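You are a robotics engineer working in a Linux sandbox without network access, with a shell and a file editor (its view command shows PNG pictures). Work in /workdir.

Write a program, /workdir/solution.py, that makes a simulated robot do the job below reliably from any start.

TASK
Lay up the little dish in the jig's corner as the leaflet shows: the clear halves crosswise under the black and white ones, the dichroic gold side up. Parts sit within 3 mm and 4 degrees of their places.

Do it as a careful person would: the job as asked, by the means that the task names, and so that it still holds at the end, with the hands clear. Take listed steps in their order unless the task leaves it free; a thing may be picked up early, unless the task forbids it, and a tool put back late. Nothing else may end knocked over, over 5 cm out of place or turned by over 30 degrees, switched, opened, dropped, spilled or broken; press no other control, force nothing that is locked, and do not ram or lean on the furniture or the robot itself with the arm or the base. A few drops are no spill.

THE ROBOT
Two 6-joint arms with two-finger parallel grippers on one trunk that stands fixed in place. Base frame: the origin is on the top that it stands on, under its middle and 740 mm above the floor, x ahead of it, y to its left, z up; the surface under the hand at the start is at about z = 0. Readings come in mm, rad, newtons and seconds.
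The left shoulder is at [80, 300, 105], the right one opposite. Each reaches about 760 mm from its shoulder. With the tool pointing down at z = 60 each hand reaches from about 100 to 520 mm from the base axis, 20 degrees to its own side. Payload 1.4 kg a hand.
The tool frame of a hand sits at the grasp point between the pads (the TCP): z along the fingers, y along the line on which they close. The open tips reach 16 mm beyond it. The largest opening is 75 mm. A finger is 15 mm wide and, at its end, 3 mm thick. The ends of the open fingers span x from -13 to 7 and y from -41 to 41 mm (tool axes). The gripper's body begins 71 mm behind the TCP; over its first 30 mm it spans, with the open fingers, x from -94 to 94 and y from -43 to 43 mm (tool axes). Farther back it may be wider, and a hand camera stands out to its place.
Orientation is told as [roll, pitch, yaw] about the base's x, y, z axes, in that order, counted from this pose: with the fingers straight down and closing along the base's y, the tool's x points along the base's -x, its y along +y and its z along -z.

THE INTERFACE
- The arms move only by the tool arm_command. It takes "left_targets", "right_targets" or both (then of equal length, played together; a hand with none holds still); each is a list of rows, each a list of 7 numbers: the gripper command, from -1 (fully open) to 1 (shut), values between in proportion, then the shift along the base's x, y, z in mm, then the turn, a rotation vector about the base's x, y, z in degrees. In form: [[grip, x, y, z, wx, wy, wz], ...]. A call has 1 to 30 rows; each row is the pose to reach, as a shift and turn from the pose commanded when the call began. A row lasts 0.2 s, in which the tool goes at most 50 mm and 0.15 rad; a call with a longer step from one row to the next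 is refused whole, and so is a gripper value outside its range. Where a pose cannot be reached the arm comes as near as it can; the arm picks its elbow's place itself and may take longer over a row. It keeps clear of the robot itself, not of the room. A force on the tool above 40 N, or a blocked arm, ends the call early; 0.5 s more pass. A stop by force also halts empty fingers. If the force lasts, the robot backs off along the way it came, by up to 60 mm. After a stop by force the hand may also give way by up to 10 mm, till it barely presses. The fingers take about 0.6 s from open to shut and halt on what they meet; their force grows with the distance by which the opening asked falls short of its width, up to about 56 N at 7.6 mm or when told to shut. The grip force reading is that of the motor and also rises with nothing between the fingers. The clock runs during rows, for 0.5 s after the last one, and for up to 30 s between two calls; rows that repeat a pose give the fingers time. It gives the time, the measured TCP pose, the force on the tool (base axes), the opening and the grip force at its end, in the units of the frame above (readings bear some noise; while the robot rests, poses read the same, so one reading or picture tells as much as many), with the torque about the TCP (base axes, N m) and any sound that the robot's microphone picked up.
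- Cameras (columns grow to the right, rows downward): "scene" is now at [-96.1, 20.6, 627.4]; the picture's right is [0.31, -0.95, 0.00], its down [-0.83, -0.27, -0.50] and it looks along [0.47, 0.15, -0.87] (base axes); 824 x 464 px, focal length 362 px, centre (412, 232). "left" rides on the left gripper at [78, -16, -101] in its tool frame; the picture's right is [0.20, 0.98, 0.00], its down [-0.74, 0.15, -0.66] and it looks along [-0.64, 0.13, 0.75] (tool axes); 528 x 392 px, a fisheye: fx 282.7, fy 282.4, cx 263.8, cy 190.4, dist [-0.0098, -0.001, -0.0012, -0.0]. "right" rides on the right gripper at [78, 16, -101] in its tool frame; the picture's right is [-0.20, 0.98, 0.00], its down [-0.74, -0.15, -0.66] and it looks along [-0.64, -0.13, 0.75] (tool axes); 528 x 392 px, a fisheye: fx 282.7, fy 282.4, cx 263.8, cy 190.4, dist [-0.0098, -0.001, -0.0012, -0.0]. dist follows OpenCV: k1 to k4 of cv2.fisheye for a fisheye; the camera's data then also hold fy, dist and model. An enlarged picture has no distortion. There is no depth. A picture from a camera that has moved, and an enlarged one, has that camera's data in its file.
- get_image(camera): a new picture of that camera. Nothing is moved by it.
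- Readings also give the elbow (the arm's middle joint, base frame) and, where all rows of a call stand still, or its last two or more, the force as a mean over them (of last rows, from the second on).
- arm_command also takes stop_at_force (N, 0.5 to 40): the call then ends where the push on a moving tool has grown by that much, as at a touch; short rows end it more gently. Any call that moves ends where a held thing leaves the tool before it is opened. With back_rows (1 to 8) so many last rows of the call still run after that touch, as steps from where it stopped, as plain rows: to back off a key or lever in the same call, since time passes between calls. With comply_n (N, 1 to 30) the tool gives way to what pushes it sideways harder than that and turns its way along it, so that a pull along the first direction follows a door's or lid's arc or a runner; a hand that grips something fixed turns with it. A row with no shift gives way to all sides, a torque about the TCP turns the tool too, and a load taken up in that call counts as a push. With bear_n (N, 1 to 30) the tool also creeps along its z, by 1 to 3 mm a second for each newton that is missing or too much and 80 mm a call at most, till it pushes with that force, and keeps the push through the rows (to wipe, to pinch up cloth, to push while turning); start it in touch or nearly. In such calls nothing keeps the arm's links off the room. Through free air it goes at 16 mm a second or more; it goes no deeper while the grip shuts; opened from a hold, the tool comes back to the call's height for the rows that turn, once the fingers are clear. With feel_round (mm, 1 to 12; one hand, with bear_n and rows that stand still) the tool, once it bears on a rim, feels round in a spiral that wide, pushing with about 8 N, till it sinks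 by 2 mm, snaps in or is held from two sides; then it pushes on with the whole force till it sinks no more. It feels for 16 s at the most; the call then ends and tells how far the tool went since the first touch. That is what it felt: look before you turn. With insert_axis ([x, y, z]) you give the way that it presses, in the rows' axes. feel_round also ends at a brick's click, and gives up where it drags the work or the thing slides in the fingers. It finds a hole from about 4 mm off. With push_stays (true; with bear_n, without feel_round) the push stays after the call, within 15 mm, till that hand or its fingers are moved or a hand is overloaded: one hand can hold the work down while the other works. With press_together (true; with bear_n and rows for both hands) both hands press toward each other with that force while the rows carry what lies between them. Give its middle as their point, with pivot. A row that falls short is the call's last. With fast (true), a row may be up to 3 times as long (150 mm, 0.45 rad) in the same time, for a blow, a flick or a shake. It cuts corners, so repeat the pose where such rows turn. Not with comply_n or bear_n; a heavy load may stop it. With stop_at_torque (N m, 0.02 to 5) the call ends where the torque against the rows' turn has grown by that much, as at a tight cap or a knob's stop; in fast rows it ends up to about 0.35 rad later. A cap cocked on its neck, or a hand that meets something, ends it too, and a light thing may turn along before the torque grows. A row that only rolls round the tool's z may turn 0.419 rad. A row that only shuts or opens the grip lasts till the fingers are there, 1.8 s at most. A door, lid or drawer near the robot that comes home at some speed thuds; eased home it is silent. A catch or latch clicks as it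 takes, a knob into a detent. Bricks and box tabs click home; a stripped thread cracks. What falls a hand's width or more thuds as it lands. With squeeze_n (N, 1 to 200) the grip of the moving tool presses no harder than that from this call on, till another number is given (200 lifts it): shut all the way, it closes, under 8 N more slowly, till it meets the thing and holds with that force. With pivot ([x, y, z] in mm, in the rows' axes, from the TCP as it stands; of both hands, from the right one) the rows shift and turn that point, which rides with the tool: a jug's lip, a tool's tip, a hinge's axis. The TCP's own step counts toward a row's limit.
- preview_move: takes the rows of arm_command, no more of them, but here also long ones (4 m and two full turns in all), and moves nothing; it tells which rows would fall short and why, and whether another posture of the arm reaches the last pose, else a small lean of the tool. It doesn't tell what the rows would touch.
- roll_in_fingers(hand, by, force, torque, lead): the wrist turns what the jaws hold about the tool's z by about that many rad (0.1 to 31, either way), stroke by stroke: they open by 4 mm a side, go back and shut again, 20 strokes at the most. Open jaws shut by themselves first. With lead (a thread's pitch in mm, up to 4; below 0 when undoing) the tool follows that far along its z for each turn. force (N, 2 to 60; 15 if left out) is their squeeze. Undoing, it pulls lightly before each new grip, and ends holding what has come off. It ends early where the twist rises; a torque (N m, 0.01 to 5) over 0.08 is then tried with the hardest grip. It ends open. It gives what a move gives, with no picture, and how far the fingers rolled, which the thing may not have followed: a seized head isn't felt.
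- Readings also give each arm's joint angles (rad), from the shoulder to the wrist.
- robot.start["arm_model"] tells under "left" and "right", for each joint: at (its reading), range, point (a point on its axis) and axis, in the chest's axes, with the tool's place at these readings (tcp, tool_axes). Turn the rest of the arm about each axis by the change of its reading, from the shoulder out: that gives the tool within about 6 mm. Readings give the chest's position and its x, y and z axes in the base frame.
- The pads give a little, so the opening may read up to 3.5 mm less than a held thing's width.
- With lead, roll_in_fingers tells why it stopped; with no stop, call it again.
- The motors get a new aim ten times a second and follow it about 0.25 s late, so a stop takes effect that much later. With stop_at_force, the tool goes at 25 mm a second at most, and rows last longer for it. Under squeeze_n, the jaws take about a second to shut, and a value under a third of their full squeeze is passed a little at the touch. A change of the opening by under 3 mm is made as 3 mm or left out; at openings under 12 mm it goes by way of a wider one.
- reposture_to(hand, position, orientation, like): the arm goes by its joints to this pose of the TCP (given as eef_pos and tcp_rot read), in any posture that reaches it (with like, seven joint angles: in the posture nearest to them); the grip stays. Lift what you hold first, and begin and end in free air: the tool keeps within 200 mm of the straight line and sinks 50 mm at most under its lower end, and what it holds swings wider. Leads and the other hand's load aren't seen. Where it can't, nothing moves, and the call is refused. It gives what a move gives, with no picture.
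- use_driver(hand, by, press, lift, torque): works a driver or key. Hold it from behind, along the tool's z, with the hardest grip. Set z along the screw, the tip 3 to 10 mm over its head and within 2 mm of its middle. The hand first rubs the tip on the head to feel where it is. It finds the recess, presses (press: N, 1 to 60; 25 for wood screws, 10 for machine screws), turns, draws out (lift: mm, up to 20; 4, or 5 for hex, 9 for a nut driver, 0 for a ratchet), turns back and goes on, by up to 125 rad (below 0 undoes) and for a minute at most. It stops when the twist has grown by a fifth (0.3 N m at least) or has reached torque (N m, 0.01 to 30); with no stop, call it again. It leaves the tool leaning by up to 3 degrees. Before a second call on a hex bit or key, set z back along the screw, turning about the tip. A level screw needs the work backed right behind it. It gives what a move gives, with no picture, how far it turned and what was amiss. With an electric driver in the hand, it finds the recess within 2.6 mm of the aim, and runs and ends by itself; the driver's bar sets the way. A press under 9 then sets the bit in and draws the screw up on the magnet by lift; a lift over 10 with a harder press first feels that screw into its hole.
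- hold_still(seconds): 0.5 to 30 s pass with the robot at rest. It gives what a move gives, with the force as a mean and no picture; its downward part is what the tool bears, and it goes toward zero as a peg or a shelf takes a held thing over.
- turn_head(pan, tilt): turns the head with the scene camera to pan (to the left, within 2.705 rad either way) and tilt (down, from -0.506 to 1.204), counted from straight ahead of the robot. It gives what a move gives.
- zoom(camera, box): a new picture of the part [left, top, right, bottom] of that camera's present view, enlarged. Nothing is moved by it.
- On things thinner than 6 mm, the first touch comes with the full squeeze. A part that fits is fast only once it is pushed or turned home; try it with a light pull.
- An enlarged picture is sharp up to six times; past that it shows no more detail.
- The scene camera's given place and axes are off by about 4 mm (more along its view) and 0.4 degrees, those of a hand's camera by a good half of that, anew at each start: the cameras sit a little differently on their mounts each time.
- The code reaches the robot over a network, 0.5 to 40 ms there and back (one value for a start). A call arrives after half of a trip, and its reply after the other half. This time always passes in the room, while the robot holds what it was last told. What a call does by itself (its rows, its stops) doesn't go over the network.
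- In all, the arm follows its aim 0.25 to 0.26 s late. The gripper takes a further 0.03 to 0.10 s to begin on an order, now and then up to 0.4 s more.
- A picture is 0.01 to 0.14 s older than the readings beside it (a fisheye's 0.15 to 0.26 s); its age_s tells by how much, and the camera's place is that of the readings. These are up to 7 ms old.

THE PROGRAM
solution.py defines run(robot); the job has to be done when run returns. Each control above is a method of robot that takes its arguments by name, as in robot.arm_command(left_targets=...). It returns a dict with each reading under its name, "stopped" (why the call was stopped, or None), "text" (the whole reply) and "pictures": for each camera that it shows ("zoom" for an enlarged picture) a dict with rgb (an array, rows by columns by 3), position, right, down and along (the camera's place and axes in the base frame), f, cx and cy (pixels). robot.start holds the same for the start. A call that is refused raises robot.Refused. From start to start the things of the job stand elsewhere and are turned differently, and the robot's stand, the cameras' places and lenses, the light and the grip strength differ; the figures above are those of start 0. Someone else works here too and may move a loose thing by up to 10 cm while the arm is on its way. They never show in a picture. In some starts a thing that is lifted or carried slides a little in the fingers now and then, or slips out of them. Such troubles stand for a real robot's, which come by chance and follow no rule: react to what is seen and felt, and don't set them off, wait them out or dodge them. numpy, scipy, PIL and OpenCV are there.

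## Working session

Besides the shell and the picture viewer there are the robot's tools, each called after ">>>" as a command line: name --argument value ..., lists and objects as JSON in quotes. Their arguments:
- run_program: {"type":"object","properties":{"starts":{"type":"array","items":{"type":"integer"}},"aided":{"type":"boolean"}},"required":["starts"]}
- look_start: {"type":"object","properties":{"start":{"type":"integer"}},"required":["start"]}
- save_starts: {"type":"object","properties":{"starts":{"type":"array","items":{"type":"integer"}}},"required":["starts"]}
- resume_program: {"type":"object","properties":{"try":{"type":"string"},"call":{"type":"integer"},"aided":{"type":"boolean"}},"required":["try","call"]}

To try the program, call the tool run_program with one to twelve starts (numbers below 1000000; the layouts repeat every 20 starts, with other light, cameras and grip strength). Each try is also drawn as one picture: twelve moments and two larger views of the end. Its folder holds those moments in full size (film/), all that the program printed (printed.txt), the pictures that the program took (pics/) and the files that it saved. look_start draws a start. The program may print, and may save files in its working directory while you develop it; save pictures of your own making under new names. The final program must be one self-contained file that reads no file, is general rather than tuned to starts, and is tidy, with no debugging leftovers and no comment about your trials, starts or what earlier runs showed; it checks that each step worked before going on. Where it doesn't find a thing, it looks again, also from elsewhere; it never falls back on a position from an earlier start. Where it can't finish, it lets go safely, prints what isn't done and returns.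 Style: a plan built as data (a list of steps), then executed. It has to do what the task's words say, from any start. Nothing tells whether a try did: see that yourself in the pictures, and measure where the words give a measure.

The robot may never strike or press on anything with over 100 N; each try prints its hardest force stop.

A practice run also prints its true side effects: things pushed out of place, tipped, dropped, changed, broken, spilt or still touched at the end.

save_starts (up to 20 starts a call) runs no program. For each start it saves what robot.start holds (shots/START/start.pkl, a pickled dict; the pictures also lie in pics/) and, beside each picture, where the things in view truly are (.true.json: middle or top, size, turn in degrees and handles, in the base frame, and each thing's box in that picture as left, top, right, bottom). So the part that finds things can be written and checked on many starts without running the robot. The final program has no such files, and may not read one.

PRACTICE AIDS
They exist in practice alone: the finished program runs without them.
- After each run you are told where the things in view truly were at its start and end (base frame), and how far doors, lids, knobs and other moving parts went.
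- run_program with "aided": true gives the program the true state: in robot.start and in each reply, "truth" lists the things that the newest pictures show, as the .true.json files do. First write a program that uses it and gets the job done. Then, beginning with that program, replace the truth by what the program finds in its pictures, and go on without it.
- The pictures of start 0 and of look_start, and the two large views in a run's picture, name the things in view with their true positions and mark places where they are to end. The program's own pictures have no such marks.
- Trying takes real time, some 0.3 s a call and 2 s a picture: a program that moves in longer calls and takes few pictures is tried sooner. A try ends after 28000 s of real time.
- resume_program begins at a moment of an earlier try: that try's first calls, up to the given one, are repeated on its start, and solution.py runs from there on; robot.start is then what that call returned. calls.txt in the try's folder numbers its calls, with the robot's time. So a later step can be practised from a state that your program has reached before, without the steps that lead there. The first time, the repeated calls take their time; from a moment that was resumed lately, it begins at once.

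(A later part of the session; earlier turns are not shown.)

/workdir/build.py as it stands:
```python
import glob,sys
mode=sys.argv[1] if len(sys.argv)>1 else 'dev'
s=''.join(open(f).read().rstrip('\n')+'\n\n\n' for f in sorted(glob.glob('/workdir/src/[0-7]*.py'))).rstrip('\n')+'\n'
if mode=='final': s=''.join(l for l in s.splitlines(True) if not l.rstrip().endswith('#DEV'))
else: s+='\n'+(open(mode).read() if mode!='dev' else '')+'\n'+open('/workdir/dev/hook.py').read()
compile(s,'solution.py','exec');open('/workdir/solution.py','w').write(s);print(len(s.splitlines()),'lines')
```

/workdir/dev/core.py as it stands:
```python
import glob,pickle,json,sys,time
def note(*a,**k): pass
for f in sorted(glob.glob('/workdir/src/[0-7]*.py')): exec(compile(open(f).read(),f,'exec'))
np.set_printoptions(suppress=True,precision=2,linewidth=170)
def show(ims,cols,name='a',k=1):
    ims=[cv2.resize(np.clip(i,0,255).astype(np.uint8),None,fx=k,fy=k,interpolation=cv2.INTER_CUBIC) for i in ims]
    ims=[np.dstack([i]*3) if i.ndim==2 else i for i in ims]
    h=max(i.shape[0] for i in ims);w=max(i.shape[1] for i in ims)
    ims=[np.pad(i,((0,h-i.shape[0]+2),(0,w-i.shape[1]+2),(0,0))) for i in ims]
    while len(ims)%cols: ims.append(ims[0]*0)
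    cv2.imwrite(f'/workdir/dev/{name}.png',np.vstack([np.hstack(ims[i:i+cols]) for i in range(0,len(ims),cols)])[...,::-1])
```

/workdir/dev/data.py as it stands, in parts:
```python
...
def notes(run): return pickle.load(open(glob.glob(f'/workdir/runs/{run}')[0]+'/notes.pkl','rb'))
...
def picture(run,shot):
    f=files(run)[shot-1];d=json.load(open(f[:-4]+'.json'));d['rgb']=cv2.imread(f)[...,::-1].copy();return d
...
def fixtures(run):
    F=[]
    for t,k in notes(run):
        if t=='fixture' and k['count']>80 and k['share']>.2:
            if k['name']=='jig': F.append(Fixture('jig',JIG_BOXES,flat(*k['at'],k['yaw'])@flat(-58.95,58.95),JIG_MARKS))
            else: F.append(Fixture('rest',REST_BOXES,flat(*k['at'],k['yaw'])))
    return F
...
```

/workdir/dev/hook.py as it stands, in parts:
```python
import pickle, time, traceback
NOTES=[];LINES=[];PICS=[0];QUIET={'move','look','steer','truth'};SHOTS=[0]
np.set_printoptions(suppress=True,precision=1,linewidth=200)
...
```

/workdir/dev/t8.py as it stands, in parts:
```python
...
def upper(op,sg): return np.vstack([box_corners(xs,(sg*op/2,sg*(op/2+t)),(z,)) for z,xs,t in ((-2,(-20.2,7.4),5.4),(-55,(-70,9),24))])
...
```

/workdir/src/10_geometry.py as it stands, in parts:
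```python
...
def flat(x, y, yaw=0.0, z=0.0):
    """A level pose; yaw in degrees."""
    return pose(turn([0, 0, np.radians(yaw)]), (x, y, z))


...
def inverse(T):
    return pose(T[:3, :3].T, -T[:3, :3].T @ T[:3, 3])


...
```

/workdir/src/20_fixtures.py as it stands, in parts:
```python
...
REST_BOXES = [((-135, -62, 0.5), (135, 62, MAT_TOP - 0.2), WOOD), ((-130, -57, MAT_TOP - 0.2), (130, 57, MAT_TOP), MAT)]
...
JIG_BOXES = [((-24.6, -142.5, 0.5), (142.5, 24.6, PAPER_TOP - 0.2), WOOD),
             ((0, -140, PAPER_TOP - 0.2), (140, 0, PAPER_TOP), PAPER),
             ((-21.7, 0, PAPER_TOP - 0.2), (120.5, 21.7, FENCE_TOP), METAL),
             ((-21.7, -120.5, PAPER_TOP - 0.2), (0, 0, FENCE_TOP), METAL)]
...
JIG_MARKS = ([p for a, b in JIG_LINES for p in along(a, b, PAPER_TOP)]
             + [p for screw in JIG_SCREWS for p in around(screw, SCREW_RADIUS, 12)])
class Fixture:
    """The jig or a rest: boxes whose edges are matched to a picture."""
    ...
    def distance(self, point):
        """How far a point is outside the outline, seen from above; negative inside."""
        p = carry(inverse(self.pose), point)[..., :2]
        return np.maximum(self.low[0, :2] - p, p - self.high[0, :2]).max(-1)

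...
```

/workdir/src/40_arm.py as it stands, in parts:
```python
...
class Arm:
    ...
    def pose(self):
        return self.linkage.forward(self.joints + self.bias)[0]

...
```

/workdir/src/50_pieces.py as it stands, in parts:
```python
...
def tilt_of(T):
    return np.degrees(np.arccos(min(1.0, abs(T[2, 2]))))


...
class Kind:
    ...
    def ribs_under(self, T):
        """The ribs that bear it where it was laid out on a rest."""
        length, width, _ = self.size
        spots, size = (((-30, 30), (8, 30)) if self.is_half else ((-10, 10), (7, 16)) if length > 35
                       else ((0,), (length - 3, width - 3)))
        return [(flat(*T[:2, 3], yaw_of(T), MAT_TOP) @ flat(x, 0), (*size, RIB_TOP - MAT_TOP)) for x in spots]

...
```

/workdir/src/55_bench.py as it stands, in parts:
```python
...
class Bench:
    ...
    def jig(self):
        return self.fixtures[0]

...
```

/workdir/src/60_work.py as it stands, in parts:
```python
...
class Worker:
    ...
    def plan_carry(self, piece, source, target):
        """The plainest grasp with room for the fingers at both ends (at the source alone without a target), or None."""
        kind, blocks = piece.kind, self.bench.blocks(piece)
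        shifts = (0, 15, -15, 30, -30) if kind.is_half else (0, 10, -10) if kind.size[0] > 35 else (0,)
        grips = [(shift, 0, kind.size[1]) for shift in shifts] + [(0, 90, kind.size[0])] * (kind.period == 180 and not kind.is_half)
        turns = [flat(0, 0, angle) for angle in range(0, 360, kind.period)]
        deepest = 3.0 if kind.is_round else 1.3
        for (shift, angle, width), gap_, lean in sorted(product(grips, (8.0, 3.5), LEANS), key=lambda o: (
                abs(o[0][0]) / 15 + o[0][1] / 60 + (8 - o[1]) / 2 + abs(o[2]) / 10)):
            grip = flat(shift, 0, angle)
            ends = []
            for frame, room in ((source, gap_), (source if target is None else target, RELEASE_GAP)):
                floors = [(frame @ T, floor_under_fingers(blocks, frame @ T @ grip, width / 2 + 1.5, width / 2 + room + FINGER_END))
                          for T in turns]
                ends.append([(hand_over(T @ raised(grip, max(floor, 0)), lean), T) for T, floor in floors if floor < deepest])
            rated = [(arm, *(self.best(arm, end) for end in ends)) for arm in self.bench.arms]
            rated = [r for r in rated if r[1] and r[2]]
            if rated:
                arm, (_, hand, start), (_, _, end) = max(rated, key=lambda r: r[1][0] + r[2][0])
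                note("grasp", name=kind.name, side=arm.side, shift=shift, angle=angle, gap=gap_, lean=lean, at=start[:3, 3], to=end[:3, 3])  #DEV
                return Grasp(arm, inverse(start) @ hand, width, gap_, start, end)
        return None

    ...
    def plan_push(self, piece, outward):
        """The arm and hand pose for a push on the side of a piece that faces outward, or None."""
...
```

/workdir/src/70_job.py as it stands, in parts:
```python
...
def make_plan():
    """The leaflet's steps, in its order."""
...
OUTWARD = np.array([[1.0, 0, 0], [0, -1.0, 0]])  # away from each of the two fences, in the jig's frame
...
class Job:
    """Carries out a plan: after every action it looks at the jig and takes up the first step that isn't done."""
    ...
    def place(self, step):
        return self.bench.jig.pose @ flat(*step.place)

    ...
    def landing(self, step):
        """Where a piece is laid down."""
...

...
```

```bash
        room = ((END_ROOM, SIDE_ROOM) if step.place[2] == 0 else (SIDE_ROOM, END_ROOM)) if step.kind.is_half else (0, 0)
        return self.bench.jig.pose @ pose(position=np.array(room) @ OUTWARD) @ flat(*step.place)

    def obstacle(self, step):
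        """A piece that has to go before this step's piece can be carried to its place, or None."""
        later = [s.piece for s in self.plan[self.plan.index(step) + 1:] if s.piece.pose is not None]
        grown = np.add(step.kind.size[:2], (4, 14) if step.kind.is_half else 2)
        spots = carry(self.landing(step), footprint(*grown, 3))
        found = next((piece for piece in later if height_map([piece.block], spots).max() > step.place[3] + 1), step.piece)
        for _ in self.plan:
            found = next((piece for piece in self.bench.others(found) if piece.lies_on(found)), found)
        return None if found is step.piece else found

    def advance(self, step):
        """Does the next thing that brings a step's piece nearer to its place."""
        worker, piece = self.worker, step.piece
        if piece.pose is None:
            self.bench.locate(piece)
            if piece.pose is None:
                step.tries += MOST_TRIES // 2
                raise Trouble(f"the {step.kind.name} can't be found")
        elif self.can_slide_home(step):
            self.slide_home(step)
        else:
            obstacle, target = self.obstacle(step), self.landing(step)
            if obstacle:
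                piece, grasp = obstacle, worker.plan_by_table(obstacle)
            else:
                grasp = worker.plan_carry(piece, piece.pose, target) or worker.plan_by_table(piece, target)
            if grasp is None:
                raise Trouble(f"there is no way to take the {piece.kind.name}")
            worker.carry_piece(piece, grasp)

    def recover(self, piece):
        self.worker.let_go()
        self.bench.survey()
        self.bench.locate(piece)

    def undone(self):
        return [step for step in self.plan if not (self.bench.fixtures and self.is_done(step))]

    def execute(self):
        self.bench.survey()
        self.bench.take_stock()
        troubled = None
        for _ in range(MOST_ACTIONS):
            step = None
            try:
                if troubled:
                    self.recover(troubled.piece)
                troubled = None
                self.bench.inspect()
                self.share_out()
                step = next(iter(self.undone()), None)
                note("state", errors=[(s.kind.name[:3], *np.round(self.error(s)[0], 1).tolist(), round(float(self.error(s)[2]), 1)) for s in self.plan if s.piece.pose is not None and norm(self.error(s)[0]) < 40])  #DEV
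                if step is None or step.tries >= MOST_TRIES:
                    return
                step.tries += 1
                self.advance(step)
            except Trouble as trouble:
                print(f"Starting over with this step: {trouble}.")
                note("TROUBLE", why=str(trouble))  #DEV
                troubled = step or troubled or self.plan[0]

    def finish(self):
        for action in (self.worker.let_go, *(arm.park for arm in self.bench.arms)):
            with suppress(Trouble):
                action()


def run(robot):
    job = Job(robot, make_plan())
    try:
        job.execute()
    except Trouble as trouble:
        print(f"Stopping: {trouble}.")
    job.finish()
    undone = job.undone()
    print("Not in place: " + ", ".join(step.kind.name for step in undone) + "." if undone else "The dish is laid up.")
EOF
python3 - <<'EOF'
p='/workdir/src/00_head.py';s=open(p).read()
s=s.replace("from copy import copy","from contextlib import suppress\nfrom copy import copy").replace("import product","import combinations, product");open(p,'w').write(s)
p='/workdir/src/25_survey.py';s=open(p).read()
a=s.index("def find_fixtures")
s=s[:a]+'''def find_fixtures(robot, view, known):
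    """The further jigs and rests in the head camera's view whose edges bear a closer look."""
    found = list(known)
'''+s[s.index("    for guess in guess_fixtures(view):",a):].replace("return found","return found[len(known):]")
open(p,'w').write(s)
EOF
python3 build.py && python3 - <<'EOF'
exec(open('/workdir/dev/core.py').read())
st=pickle.load(open('/workdir/shots/0/start.pkl','rb'));print([k for k in st if 'head' in k],st['head pan, tilt'])
L=Linkage(st,'left');print(L.limits)
T=flat(*L.base[:2],55)@pointing_down(205,0,125,0);print(L.room(T),L.solve(T),L.forward(L.solve(T))[2])
D=pickle.load(open('/workdir/dev/layouts.pkl','rb'));print(str(D[0])[:700])
EOF
```

```text
1527 lines
['head pan, tilt'] [0.312, 1.049]
[[-2.58  3.02]
 [-1.54  2.06]
 [ 0.03  3.05]
 [-1.54  1.54]
 [ 0.03  3.11]
 [-2.06  2.06]]
0.15251418569518127 [-0.96 -0.08  1.84  1.38  1.57  0.  ] [[ 60.1  299.9   64.  ]
 [ 71.64 316.24 104.9 ]
 [ 59.14 298.52 368.02]
 [203.78 504.82 381.19]
 [226.38 537.16 307.2 ]
 [203.69 504.75 271.86]]
(array([328.  , 190.  , -90.  , 177.07]), {'name': 'ribbed sheet rest', 'centre': [345.0, 473.0, 10.0], 'size': [270.0, 124.0, 19.0], 'yaw': -87.0, 'tilt': 0, 'foot_top_z': [0.0, 19.0], 'box': [215, 127, 348, 192]}, {'name': 'ribbed offcut rest', 'centre': [222.0, -73.0, 10.0], 'size': [270.0, 124.0, 19.0], 'yaw': -62.0, 'tilt': 0, 'foot_top_z': [0.0, 19.0], 'box': [435, 232, 596, 317]})
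```

```bash
cd /workdir && wc -l src/*.py && cat > dev/t19.py <<'EOF'
exec(open('/workdir/dev/core.py').read())
D=pickle.load(open('/workdir/dev/layouts.pkl','rb'))
LOG=[]
def note(tag,**k): LOG.append((tag,k))
class R:
    def __init__(s,n): s.start=pickle.load(open(f'/workdir/shots/{n}/start.pkl','rb'))
def fake(n):
    job=Job(R(n),make_plan());b=job.bench;j,sh,off=D[n]
    b.fixtures=[Fixture('jig',JIG_BOXES,flat(min((390,340),key=lambda v:abs(v-j[0]-59)),round((j[1]+59)/50)*50,-90),JIG_MARKS)]+[Fixture('rest',REST_BOXES,flat(*x['centre'][:2],x['yaw'])) for x in(sh,off)]
    at=[(1,0,0,90),(1,-90,0,90),(1,90,0,90),(2,-100,0,90),(2,-18,30,0),(2,-18,-30,0),(2,52,30,0),(2,52,-30,0),(2,108,30,0),(2,108,-30,0)]
    for s,(i,*a) in zip(job.plan,at): s.piece.pose=b.fixtures[i].pose@flat(*a,19)
    for r in b.fixtures[1:]: r.ribs=[(inverse(r.pose)@w,z) for p in b.pieces if r.distance(p.pose[:3,3])<0 for w,z in p.kind.ribs_under(p.pose)]
    return job
if __name__=='__main__':
  for n in range(20):
    job=fake(n);w=job.worker;out=[];t0=time.time()
    for s in job.plan:
        g=w.plan_carry(s.piece,s.piece.pose,job.landing(s));k=LOG[-1][1] if g else None
        o=(g.arm.side[0].upper()+''.join(f'{a[0]}{k[a]:g}' for a in('shift','angle','lean') if k[a])+('g' if k['gap']<8 else '')) if g else '--'
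        s.piece.pose=job.landing(s)
        if s.kind.is_half:
            for ax in(0,1):
                p=w.plan_push(s.piece,job.bench.jig.pose[:3,:3]@OUTWARD[ax]);o+=('x' if p is None else p[0].side[0]+(f'{tilt_of(p[1]):.0f}' if tilt_of(p[1])>1 else ''))
        s.piece.pose=job.place(s);out.append(o)
    print(n,job.bench.jig.pose[:2,3],*out,f'{time.time()-t0:.0f}s')
EOF
python3 dev/t19.py
```

```text
   15 src/00_head.py
  218 src/10_geometry.py
  114 src/20_fixtures.py
   95 src/25_survey.py
   65 src/30_kinematics.py
  175 src/40_arm.py
  223 src/50_pieces.py
  182 src/55_bench.py
  243 src/60_work.py
  164 src/70_job.py
 1494 total
0 [390. 250.] Lll Lll Lll Lll L L Ll8 L -- -- 3s
1 [390. 100.] Lrl Lll Lll Rrr Rl16 Rl8 Rl16 Rl8 R R 1s
2 [390.  50.] Lrl Lrr Lrl Rrr Rl8 R R R R R 0s
3 [390. 250.] Lll Lll Lll Lll L L L L Ll16 Ll16 1s
4 [390. 150.] Lll Lll Lll Llr L L Ll16 Rl-8 Rl16 R 1s
5 [390.  50.] Lrl Lrr Lrl Rrr Rl8 R R R R R 0s
6 [340. 100.] Lll Llr Lll Rlr Rl8 R Rl8 R R R 0s
7 [ 390. -150.] Rrr Rrr Rrr Rrr R R R R R R 0s
8 [390. 100.] Lrl Lll Lll Rrr Rl16 Rl8 Rl16 Rl8 R R 1s
9 [390. 100.] Lrl Lll Lll Rrr Rl16 Rl8 Rl16 Rl8 R R 1s
10 [390. 250.] Lll Lll Lll Lll L L Ll8 L -- L 2s
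11 [390. 250.] Lll Lll Lll Lll Ls-10 L Ll16 L -- Ll-16 2s
12 [390.  50.] Lrl Lrr Lrl Rrr Rl8 R R R R R 0s
13 [ 390. -150.] Rrr Rrr Rrr Rrr R R R R R R 0s
14 [340. 100.] Lll Llr Lll Rlr Rl8 R Rl8 R R R 0s
15 [390.  50.] Lrl Lrr Lrl Rrr Rl8 R R R R R 0s
16 [ 390. -150.] Rrr Rrr Rrr Rrr R R R R R R 0s
17 [390. 200.] Lll Lll Lll Lll Ls-10l8 Ll8 La90l-16 Ll-8 -- Rl-8 2s
18 [390. 100.] Lrl Lll Lll Rrr Rl16 Rl8 Rl16 Rl8 R R 1s
19 [390. 200.] Lll Lll Lll Lll L L Ll16 Ll16 -- Rl-8 2s
```

```bash
cd /workdir && sed -i 's|abs(o\[0\]\[0\]) / 15 + o\[0\]\[1\] / 60|abs(o[0][0]) / 6 + o[0][1] / 45|' src/60_work.py && sed -i "s/QUIET={'move','look','steer','truth'}/QUIET={'move','look','truth'}/" dev/hook.py && python3 build.py && cat > dev/res.py <<'EOF'
"""summary of a batch: python3 dev/res.py 012"""
import glob,sys,pickle,os,numpy as np
from collections import Counter
for d in sorted(glob.glob(f'/workdir/runs/{sys.argv[1]}_*')):
    if not os.path.exists(d+'/notes.pkl'): print(d,'no notes',os.listdir(d));continue
    N=pickle.load(open(d+'/notes.pkl','rb'));c=Counter(t for t,k in N)
    print(os.path.basename(d),'calls',N[-1][1]['call'],'pics',N[-1][1]['shot'],'grips',c['gripped'],'pushes',c['pushed'],'|',*[f"{k['call']}:{k['why']};" for t,k in N if t=='TROUBLE'])
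EOF
ls runs/011_start22 | head
```

```text
1527 lines
calls.txt
film
film.png
notes.pkl
notes.txt
pics
printed.txt
solution.py
```

>>> run_program --starts '[20,27,32,55]' --aided true

```text
start 20: the program ran to its end; ended at 434 s after 254 calls; force stops 0; side effects: none; picture: runs/012_start20/film.png
truly, at the start (base frame, mm): clear glass half middle [341.0, 563.0, 21.0], turned -87.0 degrees; clear glass half middle [345.0, 473.0, 21.0], turned -87.0 degrees; black glass half middle [349.0, 383.0, 21.0], turned -87.0 degrees; white glass half middle [175.0, 15.0, 21.0], turned -62.0 degrees; broad dichroic bar middle [240.0, -43.0, 21.0], turned -62.0 degrees; slim dichroic bar middle [187.0, -71.0, 21.0], turned -62.0 degrees; dichroic oblong middle [273.0, -105.0, 21.0], turned -62.0 degrees; little dichroic square middle [220.0, -133.0, 21.0], turned -62.0 degrees; turquoise frit pebble middle [299.0, -155.0, 23.0], turned -62.0 degrees; turquoise frit pebble middle [246.0, -183.0, 23.0], turned -62.0 degrees; ribbed sheet rest middle [345.0, 473.0, 10.0], turned -87.0 degrees; sealed aqua frit jar middle [630.0, -220.0, 48.0], turned -102.0 degrees; lay-up leaflet middle [626.0, 140.0, 133.0], turned -79.0 degrees; sealed ivory frit jar middle [660.0, -320.0, 48.0], turned -82.0 degrees; ribbed offcut rest middle [222.0, -73.0, 10.0], turned -62.0 degrees
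truly, at the end (base frame, mm): clear glass half middle [341.0, 563.0, 21.0], turned -87.0 degrees; clear glass half middle [345.0, 473.0, 21.0], turned -87.0 degrees; black glass half middle [349.0, 383.0, 21.0], turned -87.0 degrees; white glass half middle [175.0, 15.0, 21.0], turned -62.0 degrees; broad dichroic bar middle [240.0, -43.0, 21.0], turned -62.0 degrees; slim dichroic bar middle [187.0, -71.0, 21.0], turned -62.0 degrees; dichroic oblong middle [273.0, -105.0, 21.0], turned -62.0 degrees; little dichroic square middle [220.0, -133.0, 21.0], turned -62.0 degrees; turquoise frit pebble middle [299.0, -155.0, 23.0], turned -62.0 degrees; turquoise frit pebble middle [246.0, -183.0, 23.0], turned -62.0 degrees; ribbed sheet rest middle [345.0, 473.0, 10.0], turned -87.0 degrees; ribbed offcut rest middle [222.0, -73.0, 10.0], turned -62.0 degrees
Starting over with this step: there is no way to take the clear half.
Starting over with this step: the clear half isn't where it was.
Starting over with this step: there is no way to take the clear half.
Starting over with this step: there is no way to take the clear half.
Starting over with this step: something is under the fingers.
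Starting over with this step: there is no way to take the clear half.
Starting over with this step: there is no way to take the clear half.
Starting over with this step: there is no way to take the clear half.
Starting over with this step: there is no way to take the clear half.
Starting over with this step: the clear half has moved.
Starting over with this step: there is no way to take the clear half.
Starting over with this step: there is no way to take the clear half.
Not in place: clear half, clear half, black half, white half, broad bar, slim bar, oblong, square, pebble, pebble.

start 27: the program ran to its end; ended at 667 s after 512 calls; force stops 0; side effects: none; picture: runs/012_start27/film.png
truly, at the start (base frame, mm): clear glass half middle [227.0, 8.0, 21.0], turned -118.0 degrees; clear glass half middle [186.0, -72.0, 21.0], turned -118.0 degrees; black glass half middle [144.0, -151.0, 21.0], turned -118.0 degrees; white glass half middle [324.0, -437.0, 21.0], turned -109.0 degrees; broad dichroic bar middle [326.0, -525.0, 21.0], turned -109.0 degrees; slim dichroic bar middle [269.0, -505.0, 21.0], turned -109.0 degrees; dichroic oblong middle [303.0, -591.0, 21.0], turned -109.0 degrees; little dichroic square middle [246.0, -571.0, 21.0], turned -109.0 degrees; turquoise frit pebble middle [285.0, -644.0, 23.0], turned -109.0 degrees; turquoise frit pebble middle [228.0, -624.0, 23.0], turned -109.0 degrees; ribbed offcut rest middle [291.0, -532.0, 10.0], turned -109.0 degrees; ribbed sheet rest middle [186.0, -72.0, 10.0], turned -118.0 degrees
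truly, at the end (base frame, mm): clear glass half middle [227.0, 8.0, 21.0], turned -118.0 degrees; clear glass half middle [355.0, -206.0, 14.0], turned 0.0 degrees; black glass half middle [144.0, -151.0, 21.0], turned -118.0 degrees; white glass half middle [324.0, -437.0, 21.0], turned -109.0 degrees; broad dichroic bar middle [326.0, -525.0, 21.0], turned -109.0 degrees; slim dichroic bar middle [269.0, -505.0, 21.0], turned -109.0 degrees; dichroic oblong middle [303.0, -591.0, 21.0], turned -109.0 degrees; little dichroic square middle [246.0, -571.0, 21.0], turned -109.0 degrees; turquoise frit pebble middle [285.0, -644.0, 23.0], turned -109.0 degrees; turquoise frit pebble middle [228.0, -624.0, 23.0], turned -109.0 degrees; ribbed offcut rest middle [291.0, -532.0, 10.0], turned -109.0 degrees; ribbed sheet rest middle [186.0, -72.0, 10.0], turned -118.0 degrees
Starting over with this step: there is no way to take the clear half.
Starting over with this step: something is under the fingers.
Starting over with this step: the clear half has moved.
Starting over with this step: something is under the fingers.
Starting over with this step: something is under the fingers.
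Starting over with this step: something is under the fingers.
Starting over with this step: something is under the fingers.
Starting over with this step: something is under the fingers.
Starting over with this step: something is under the fingers.
Starting over with this step: something is under the fingers.
Starting over with this step: the clear half has moved.
Not in place: clear half, clear half, black half, white half, broad bar, slim bar, oblong, square, pebble, pebble.

start 32: the program ran to its end; ended at 728 s after 442 calls; force stops 0; side effects: none; picture: runs/012_start32/film.png
truly, at the start (base frame, mm): clear glass half middle [274.0, 355.0, 21.0], turned -108.0 degrees; clear glass half middle [246.0, 270.0, 21.0], turned -108.0 degrees; black glass half middle [218.0, 184.0, 21.0], turned -108.0 degrees; white glass half middle [322.0, -216.0, 21.0], turned -94.0 degrees; broad dichroic bar middle [347.0, -299.0, 21.0], turned -94.0 degrees; slim dichroic bar middle [287.0, -295.0, 21.0], turned -94.0 degrees; dichroic oblong middle [342.0, -369.0, 21.0], turned -94.0 degrees; little dichroic square middle [282.0, -365.0, 21.0], turned -94.0 degrees; turquoise frit pebble middle [339.0, -425.0, 23.0], turned -94.0 degrees; turquoise frit pebble middle [279.0, -421.0, 23.0], turned -94.0 degrees; ribbed offcut rest middle [316.0, -315.0, 10.0], turned -94.0 degrees; ribbed sheet rest middle [246.0, 270.0, 10.0], turned -108.0 degrees; sealed aqua frit jar middle [630.0, -420.0, 48.0], turned -102.0 degrees; lay-up leaflet middle [557.0, -12.0, 133.0], turned -80.0 degrees; sealed ivory frit jar middle [660.0, -520.0, 48.0], turned -82.0 degrees
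truly, at the end (base frame, mm): clear glass half middle [314.0, 0.0, 14.0], turned -180.0 degrees; clear glass half middle [365.0, 0.0, 14.0], turned 180.0 degrees; black glass half middle [218.0, 184.0, 21.0], turned -108.0 degrees; white glass half middle [322.0, -216.0, 21.0], turned -94.0 degrees; broad dichroic bar middle [347.0, -299.0, 21.0], turned -94.0 degrees; slim dichroic bar middle [287.0, -295.0, 21.0], turned -94.0 degrees; dichroic oblong middle [342.0, -369.0, 21.0], turned -94.0 degrees; little dichroic square middle [282.0, -365.0, 21.0], turned -94.0 degrees; turquoise frit pebble middle [339.0, -425.0, 23.0], turned -94.0 degrees; turquoise frit pebble middle [279.0, -421.0, 23.0], turned -94.0 degrees; ribbed offcut rest middle [316.0, -315.0, 10.0], turned -94.0 degrees; ribbed sheet rest middle [246.0, 270.0, 10.0], turned -108.0 degrees
Starting over with this step: there is no way to take the clear half.
Starting over with this step: there is no way to take the clear half.
Starting over with this step: there is no way to take the clear half.
Starting over with this step: there is no way to take the clear half.
Starting over with this step: there is no way to take the clear half.
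Starting over with this step: the clear half isn't where it was.
Starting over with this step: the clear half isn't where it was.
Starting over with this step: the clear half isn't where it was.
Starting over with this step: the clear half isn't where it was.
Starting over with this step: something is under the fingers.
Starting over with this step: something is under the fingers.
Not in place: clear half, clear half, black half, white half, broad bar, slim bar, oblong, square, pebble, pebble.

start 55: the program ran to its end; ended at 336 s after 183 calls; force stops 0; side effects: none; picture: runs/012_start55/film.png
truly, at the start (base frame, mm): clear glass half middle [299.0, 339.0, 21.0], turned -117.0 degrees; clear glass half middle [258.0, 259.0, 21.0], turned -117.0 degrees; black glass half middle [218.0, 179.0, 21.0], turned -117.0 degrees; white glass half middle [234.0, -157.0, 21.0], turned -99.0 degrees; broad dichroic bar middle [250.0, -243.0, 21.0], turned -99.0 degrees; slim dichroic bar middle [191.0, -234.0, 21.0], turned -99.0 degrees; dichroic oblong middle [239.0, -312.0, 21.0], turned -99.0 degrees; little dichroic square middle [180.0, -303.0, 21.0], turned -99.0 degrees; turquoise frit pebble middle [231.0, -368.0, 23.0], turned -99.0 degrees; ribbed sheet rest middle [258.0, 259.0, 10.0], turned -117.0 degrees; ribbed offcut rest middle [218.0, -256.0, 10.0], turned -99.0 degrees; sealed aqua frit jar middle [630.0, -420.0, 48.0], turned -102.0 degrees; lay-up leaflet middle [545.0, -4.0, 133.0], turned -85.0 degrees; sealed ivory frit jar middle [660.0, -520.0, 48.0], turned -82.0 degrees
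truly, at the end (base frame, mm): clear glass half middle [299.0, 339.0, 21.0], turned -117.0 degrees; clear glass half middle [338.0, 41.0, 18.0], turned -174.0 degrees; black glass half middle [218.0, 179.0, 20.0], turned -118.0 degrees; white glass half middle [234.0, -157.0, 21.0], turned -99.0 degrees; broad dichroic bar middle [250.0, -243.0, 21.0], turned -99.0 degrees; slim dichroic bar middle [191.0, -234.0, 21.0], turned -99.0 degrees; dichroic oblong middle [239.0, -312.0, 21.0], turned -99.0 degrees; little dichroic square middle [180.0, -303.0, 21.0], turned -99.0 degrees; turquoise frit pebble middle [231.0, -368.0, 23.0], turned -99.0 degrees; turquoise frit pebble middle [171.0, -358.0, 23.0], turned -99.0 degrees; ribbed sheet rest middle [258.0, 259.0, 10.0], turned -117.0 degrees; ribbed offcut rest middle [218.0, -256.0, 10.0], turned -99.0 degrees
Starting over with this step: the clear half slipped out of the fingers.
Starting over with this step: the clear half slipped out of the fingers.
Starting over with this step: the clear half isn't where it was.
Starting over with this step: the clear half isn't where it was.
Starting over with this step: the clear half isn't where it was.
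Starting over with this step: the clear half isn't where it was.
Starting over with this step: the clear half isn't where it was.
Starting over with this step: the clear half isn't where it was.
Starting over with this step: the clear half isn't where it was.
Starting over with this step: the clear half isn't where it was.
Starting over with this step: the clear half isn't where it was.
Starting over with this step: the clear half isn't where it was.
Not in place: clear half, clear half, black half, white half, broad bar, slim bar, oblong, square, pebble, pebble.
```

```bash
cd /workdir && grep -v -e fixture -e jig_view runs/012_start20/notes.txt | head -42 | cut -c1-150; echo; grep -v -e fixture -e jig_view runs/012_start27/notes.txt | sed -n 18,75p | cut -c1-140
```

```text
8 search name=white half radius=125 pro=1.0 contra=0.0 at=[174.6  20.5  19. ] yaw=27.79 tilt=0.22
8 search name=broad bar radius=125 pro=1.0 contra=0.0 at=[239.3 -37.6  19. ] yaw=117.51 tilt=0.05
8 search name=slim bar radius=125 pro=1.0 contra=0.0 at=[186.3 -65.4  19. ] yaw=117.94 tilt=0.03
8 search name=oblong radius=125 pro=1.0 contra=0.0 at=[271.9 -99.6  19. ] yaw=117.79 tilt=0.07
8 search name=square radius=125 pro=1.0 contra=0.0 at=[ 218.8 -127.3   19. ] yaw=118.00 tilt=0.03
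8 search name=pebble radius=125 pro=1.0 contra=0.0 at=[ 243.9 -176.2   19. ] yaw=117.79 tilt=0.00
8 search name=pebble radius=125 pro=1.0 contra=0.0 at=[ 297.6 -148.8   19. ] yaw=117.79 tilt=0.00
8 search name=clear half radius=125 pro=0.1862291693687439 contra=0.22210416197776794 at=[107.8 -44.1   0. ] yaw=117.63 tilt=0.01
8 search name=clear half radius=125 pro=0.1862291693687439 contra=0.22210416197776794 at=[107.8 -44.1   0. ] yaw=117.63 tilt=0.01
9 search name=black half radius=125 pro=1.0 contra=0.0 at=[349.8 388.7  19. ] yaw=2.73 tilt=0.22
9 search name=clear half radius=125 pro=0.657412052154541 contra=0.11569718271493912 at=[346.6 479.5  19. ] yaw=2.69 tilt=0.03
9 search name=clear half radius=125 pro=0.30841895937919617 contra=0.084743432700634 at=[341.4 569.8  19. ] yaw=2.82 tilt=0.00
10 search name=clear half radius=125 pro=0.4958559274673462 contra=0.31927013397216797 at=[353.7 313.    0. ] yaw=-0.19 tilt=0.03
11 search name=clear half radius=125 pro=0.3480008542537689 contra=0.3326714038848877 at=[353.5 313.4  -0. ] yaw=-0.76 tilt=0.02
12 search name=clear half radius=125 pro=0.008547008968889713 contra=0.32478633522987366 at=[361.1 203.1  12. ] yaw=-89.88 tilt=0.00
13 search name=clear half radius=125 pro=0.003428983734920621 contra=0.10768212378025055 at=[265.3 205.4  12. ] yaw=-89.27 tilt=0.00
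14 search name=clear half radius=125 pro=0.00 contra=1.00 at=[558.  183.8   0. ] yaw=-79.59 tilt=0.01
17 mount side=left shift=[ 2.4  1.  -1.2] share=0.91
17 search name=clear half radius=125 pro=0.6905103325843811 contra=0.1834392100572586 at=[331.3 313.3   0. ] yaw=0.41 tilt=0.03
19 state errors=[]
20 TROUBLE why=there is no way to take the clear half
25 search name=clear half radius=125 pro=0.3841377794742584 contra=0.3408621549606323 at=[365.3 313.5   0. ] yaw=-0.71 tilt=0.02
26 search name=clear half radius=125 pro=0.29613423347473145 contra=0.3159347474575043 at=[349.7 313.    0. ] yaw=-0.67 tilt=0.02
27 search name=clear half radius=125 pro=0.30939048528671265 contra=0.32620275020599365 at=[355.2 312.7   0. ] yaw=-0.22 tilt=0.03
28 search name=clear half radius=125 pro=0.008333333767950535 contra=0.10000000149011612 at=[265.3 205.4  12. ] yaw=-89.17 tilt=0.00
29 search name=clear half radius=125 pro=0.00 contra=1.00 at=[128.2 467.6   0. ] yaw=62.25 tilt=0.00
32 search name=clear half radius=125 pro=0.6823480725288391 contra=0.25882837176322937 at=[352.  312.4   0. ] yaw=1.69 tilt=0.01
34 state errors=[]
34 grasp name=clear half side=left shift=0 angle=0 gap=3.50 lean=0 at=[352.  312.4   0. ] to=[356.9 199.9  12. ]
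38 confirm name=clear half pro=0.679516613483429 contra=0.30381670594215393 d=[ 1.1  1.4 -0.   0.  -0.   1.4]
38 confirm name=clear half pro=0.682282030582428 contra=0.30091121792793274 d=[ 1.1  1.4 -0.   0.   0.   1.4]
38 search name=clear half radius=12 pro=0.6959477663040161 contra=0.29557767510414124 at=[353.2 314.8   0. ] yaw=1.86 tilt=0.02
38 TROUBLE why=the clear half isn't where it was
45 search name=clear half radius=125 pro=0.3187946081161499 contra=0.282900333404541 at=[332.8 312.7  -0. ] yaw=0.31 tilt=0.02
46 search name=clear half radius=125 pro=0.36281725764274597 contra=0.3288494050502777 at=[357.  313.4   0. ] yaw=-0.54 tilt=0.01
47 search name=clear half radius=125 pro=0.484932005405426 contra=0.33710187673568726 at=[345.3 314.1   0. ] yaw=1.03 tilt=0.03
48 search name=clear half radius=125 pro=0.00 contra=1.00 at=[557.9 183.8   0. ] yaw=-79.86 tilt=0.03
49 search name=clear half radius=125 pro=0.005088353995233774 contra=0.10415533930063248 at=[265.3 205.4  12. ] yaw=-89.19 tilt=0.00
52 search name=clear half radius=125 pro=0.664800226688385 contra=0.18519984185695648 at=[343.2 313.    0. ] yaw=0.71 tilt=0.01
54 state errors=[]
55 TROUBLE why=there is no way to take the clear half
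60 search name=clear half radius=125 pro=0.3096912205219269 contra=0.29375705122947693 at=[332.7 313.1  -0. ] yaw=-0.48 tilt=0.04

73 search name=slim bar radius=125 pro=0.0 contra=0.0 at=[ 85.2 195.4   0. ] yaw=39.00 tilt=0.00
75 search name=slim bar radius=125 pro=0.0 contra=0.0 at=[271.3 350.6   0. ] yaw=39.00 tilt=0.00
76 search name=slim bar radius=125 pro=0.0 contra=0.0 at=[186.9 303.4   0. ] yaw=-90.00 tilt=0.00
77 search name=slim bar radius=125 pro=0.0 contra=0.0 at=[639.2 408.6   0. ] yaw=-12.00 tilt=0.00
78 search name=slim bar radius=125 pro=0.0 contra=0.0 at=[360.7 477.2   0. ] yaw=-90.00 tilt=0.00
79 search name=slim bar radius=125 pro=0.0 contra=0.0 at=[186.9 477.2   0. ] yaw=-90.00 tilt=0.00
80 search name=slim bar radius=125 pro=0.0 contra=0.0 at=[503.9 477.2   0. ] yaw=-90.00 tilt=0.00
83 search name=slim bar radius=125 pro=0.0 contra=0.0 at=[  86.8 -170.6   19. ] yaw=-51.00 tilt=0.00
86 search name=slim bar radius=125 pro=0.021052632480859756 contra=0.010526316240429878 at=[194.5  81.8   6.7] yaw=77.24 tilt=19.76
91 search name=slim bar radius=125 pro=0.5591397881507874 contra=0.44086021184921265 at=[ 327.  -529.6   22. ] yaw=72.05 tilt=0.01
94 search name=slim bar radius=125 pro=1.0 contra=0.0 at=[ 268.8 -508.3   19. ] yaw=70.82 tilt=0.01
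104 search name=oblong radius=125 pro=0.0 contra=0.0 at=[ 245.5 -299.4    8.4] yaw=54.00 tilt=26.57
118 search name=oblong radius=125 pro=0.0 contra=0.0 at=[ 79.5 207.5   0. ] yaw=39.00 tilt=0.00
120 search name=oblong radius=125 pro=0.0 contra=0.0 at=[263.4 362.1   0. ] yaw=39.00 tilt=0.00
121 search name=oblong radius=125 pro=0.0 contra=0.0 at=[186.9 303.4   0. ] yaw=-60.00 tilt=0.00
122 search name=oblong radius=125 pro=0.0 contra=0.0 at=[640.7 422.2   0. ] yaw=-12.00 tilt=0.00
123 search name=oblong radius=125 pro=0.0 contra=0.0 at=[360.7 477.2   0. ] yaw=-90.00 tilt=0.00
124 search name=oblong radius=125 pro=0.0 contra=0.0 at=[186.9 477.2   0. ] yaw=-90.00 tilt=0.00
125 search name=oblong radius=125 pro=0.0 contra=0.0 at=[503.9 477.2   0. ] yaw=-90.00 tilt=0.00
129 search name=oblong radius=125 pro=0.0 contra=0.0 at=[ 118.2 -206.5    0. ] yaw=-33.00 tilt=0.00
132 search name=oblong radius=125 pro=0.021276595070958138 contra=0.021276595070958138 at=[ 217.7 -129.2   20.3] yaw=-90.98 tilt=10.35
137 search name=oblong radius=125 pro=0.99994295835495 contra=5.7109024055534974e-05 at=[ 301.9 -594.5   19. ] yaw=71.27 tilt=0.01
143 search name=square radius=125 pro=0.00 contra=1.00 at=[ 585.7 -298.4    0. ] yaw=-9.92 tilt=0.00
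146 search name=square radius=125 pro=0.0714285746216774 contra=0.0535714291036129 at=[ 363.5 -136.9   17.4] yaw=26.91 tilt=0.00
155 search name=square radius=125 pro=0.00 contra=1.00 at=[620.2  22.3   0. ] yaw=-26.25 tilt=0.01
160 search name=square radius=125 pro=0.0 contra=0.0 at=[ 83.8 197.5   0. ] yaw=-45.00 tilt=0.00
162 search name=square radius=125 pro=0.0 contra=0.0 at=[269.1 353.5   0. ] yaw=-45.00 tilt=0.00
163 search name=square radius=125 pro=0.0 contra=0.0 at=[186.9 303.4   0. ] yaw=-45.00 tilt=0.00
164 search name=square radius=125 pro=0.0 contra=0.0 at=[640.  412.9   0. ] yaw=-12.00 tilt=0.00
165 search name=square radius=125 pro=0.0 contra=0.0 at=[360.7 477.2   0. ] yaw=-45.00 tilt=0.00
166 search name=square radius=125 pro=0.0 contra=0.0 at=[186.9 477.2   0. ] yaw=-45.00 tilt=0.00
167 search name=square radius=125 pro=0.0 contra=0.0 at=[503.9 477.2   0. ] yaw=-45.00 tilt=0.00
171 search name=square radius=125 pro=0.0 contra=0.0 at=[ 120.6 -206.4    0. ] yaw=0.00 tilt=0.00
175 search name=square radius=125 pro=0.09051340073347092 contra=0.005640442483127117 at=[195.8  54.   19. ] yaw=27.24 tilt=0.00
180 search name=square radius=125 pro=1.0 contra=0.0 at=[ 245.9 -574.9   19. ] yaw=-18.47 tilt=0.01
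189 search name=pebble radius=125 pro=0.0 contra=0.0 at=[ 235.8 -145.2    0. ] yaw=0.00 tilt=0.00
192 search name=pebble radius=125 pro=0.00 contra=1.00 at=[ 624.6 -108.3   -0. ] yaw=-0.00 tilt=0.00
203 search name=pebble radius=125 pro=0.0 contra=0.0 at=[ 79.5 207.6   0. ] yaw=0.00 tilt=0.00
205 search name=pebble radius=125 pro=0.0 contra=0.0 at=[263.4 362.1   0. ] yaw=0.00 tilt=0.00
206 search name=pebble radius=125 pro=0.0 contra=0.0 at=[186.9 303.4   0. ] yaw=0.00 tilt=0.00
207 search name=pebble radius=125 pro=0.0 contra=0.0 at=[638.6 419.4   0. ] yaw=0.00 tilt=0.00
208 search name=pebble radius=125 pro=0.0 contra=0.0 at=[360.8 477.3   0. ] yaw=0.00 tilt=0.00
209 search name=pebble radius=125 pro=0.0 contra=0.0 at=[186.9 477.3   0. ] yaw=0.00 tilt=0.00
210 search name=pebble radius=125 pro=0.0 contra=0.0 at=[504.  477.3   0. ] yaw=0.00 tilt=0.00
214 search name=pebble radius=125 pro=0.0 contra=0.0 at=[ 135.8 -216.5    0. ] yaw=0.00 tilt=0.00
218 search name=pebble radius=125 pro=0.0 contra=0.0 at=[195.5 -96.2  22. ] yaw=0.00 tilt=0.00
223 search name=pebble radius=125 pro=1.0 contra=0.0 at=[ 284.  -646.9   19. ] yaw=-0.00 tilt=0.00
232 search name=pebble radius=125 pro=0.0 contra=0.0 at=[ 237.3 -145.2    0. ] yaw=0.00 tilt=0.00
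235 search name=pebble radius=125 pro=0.00 contra=1.00 at=[ 624.5 -108.2   -0. ] yaw=-0.00 tilt=0.00
246 search name=pebble radius=125 pro=0.0 contra=0.0 at=[ 79.5 207.6   0. ] yaw=0.00 tilt=0.00
248 search name=pebble radius=125 pro=0.0 contra=0.0 at=[263.4 362.1   0. ] yaw=0.00 tilt=0.00
249 search name=pebble radius=125 pro=0.0 contra=0.0 at=[186.9 303.4   0. ] yaw=0.00 tilt=0.00
250 search name=pebble radius=125 pro=0.0 contra=0.0 at=[638.6 419.4   0. ] yaw=0.00 tilt=0.00
251 search name=pebble radius=125 pro=0.0 contra=0.0 at=[360.8 477.3   0. ] yaw=0.00 tilt=0.00
252 search name=pebble radius=125 pro=0.0 contra=0.0 at=[186.9 477.3   0. ] yaw=0.00 tilt=0.00
253 search name=pebble radius=125 pro=0.0 contra=0.0 at=[504.  477.3   0. ] yaw=0.00 tilt=0.00
256 search name=pebble radius=125 pro=0.0 contra=0.0 at=[ 130.4 -210.6    0. ] yaw=-0.00 tilt=0.00
259 search name=pebble radius=125 pro=0.0 contra=0.0 at=[196.2 -94.9  22. ] yaw=0.00 tilt=0.00
```

```bash
cd /workdir && grep fixture runs/012_start27/notes.txt | head -8; python3 - <<'EOF'
exec(open('/workdir/dev/data.py').read())
show([picture('012_start27',1)['rgb'],picture('012_start20',1)['rgb'],picture('012_start32',1)['rgb'],picture('012_start20',7)['rgb']],2,k=.8)
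EOF
```

```text
4 fixture name=jig at=[ 331.  -212.4] yaw=-89.81 x=[ 0.2 -1.2  0.2] count=366 share=0.63
5 fixture name=rest at=[184.7 -77.3] yaw=62.47 x=[-1.7  0.6 -1.5] count=308 share=0.60
6 fixture name=rest at=[ 291.3 -535.8] yaw=71.01 x=[ 2.2 -4.9  3. ] count=148 share=0.35
302 fixture name=jig at=[ 331.  -212.4] yaw=-89.85 x=[-1.8 -1.2  0.1] count=363 share=0.64
303 fixture name=rest at=[184.7 -77.3] yaw=62.47 x=[-1.7  0.6 -1.5] count=319 share=0.63
304 fixture name=rest at=[ 291.4 -535.8] yaw=71.03 x=[ 2.2 -5.   3. ] count=151 share=0.36
320 fixture name=jig at=[ 331.  -212.4] yaw=-89.85 x=[ 0.3 -1.1  0.1] count=356 share=0.62
321 fixture name=rest at=[184.7 -77.3] yaw=62.47 x=[-1.7  0.6 -1.5] count=340 share=0.67
```

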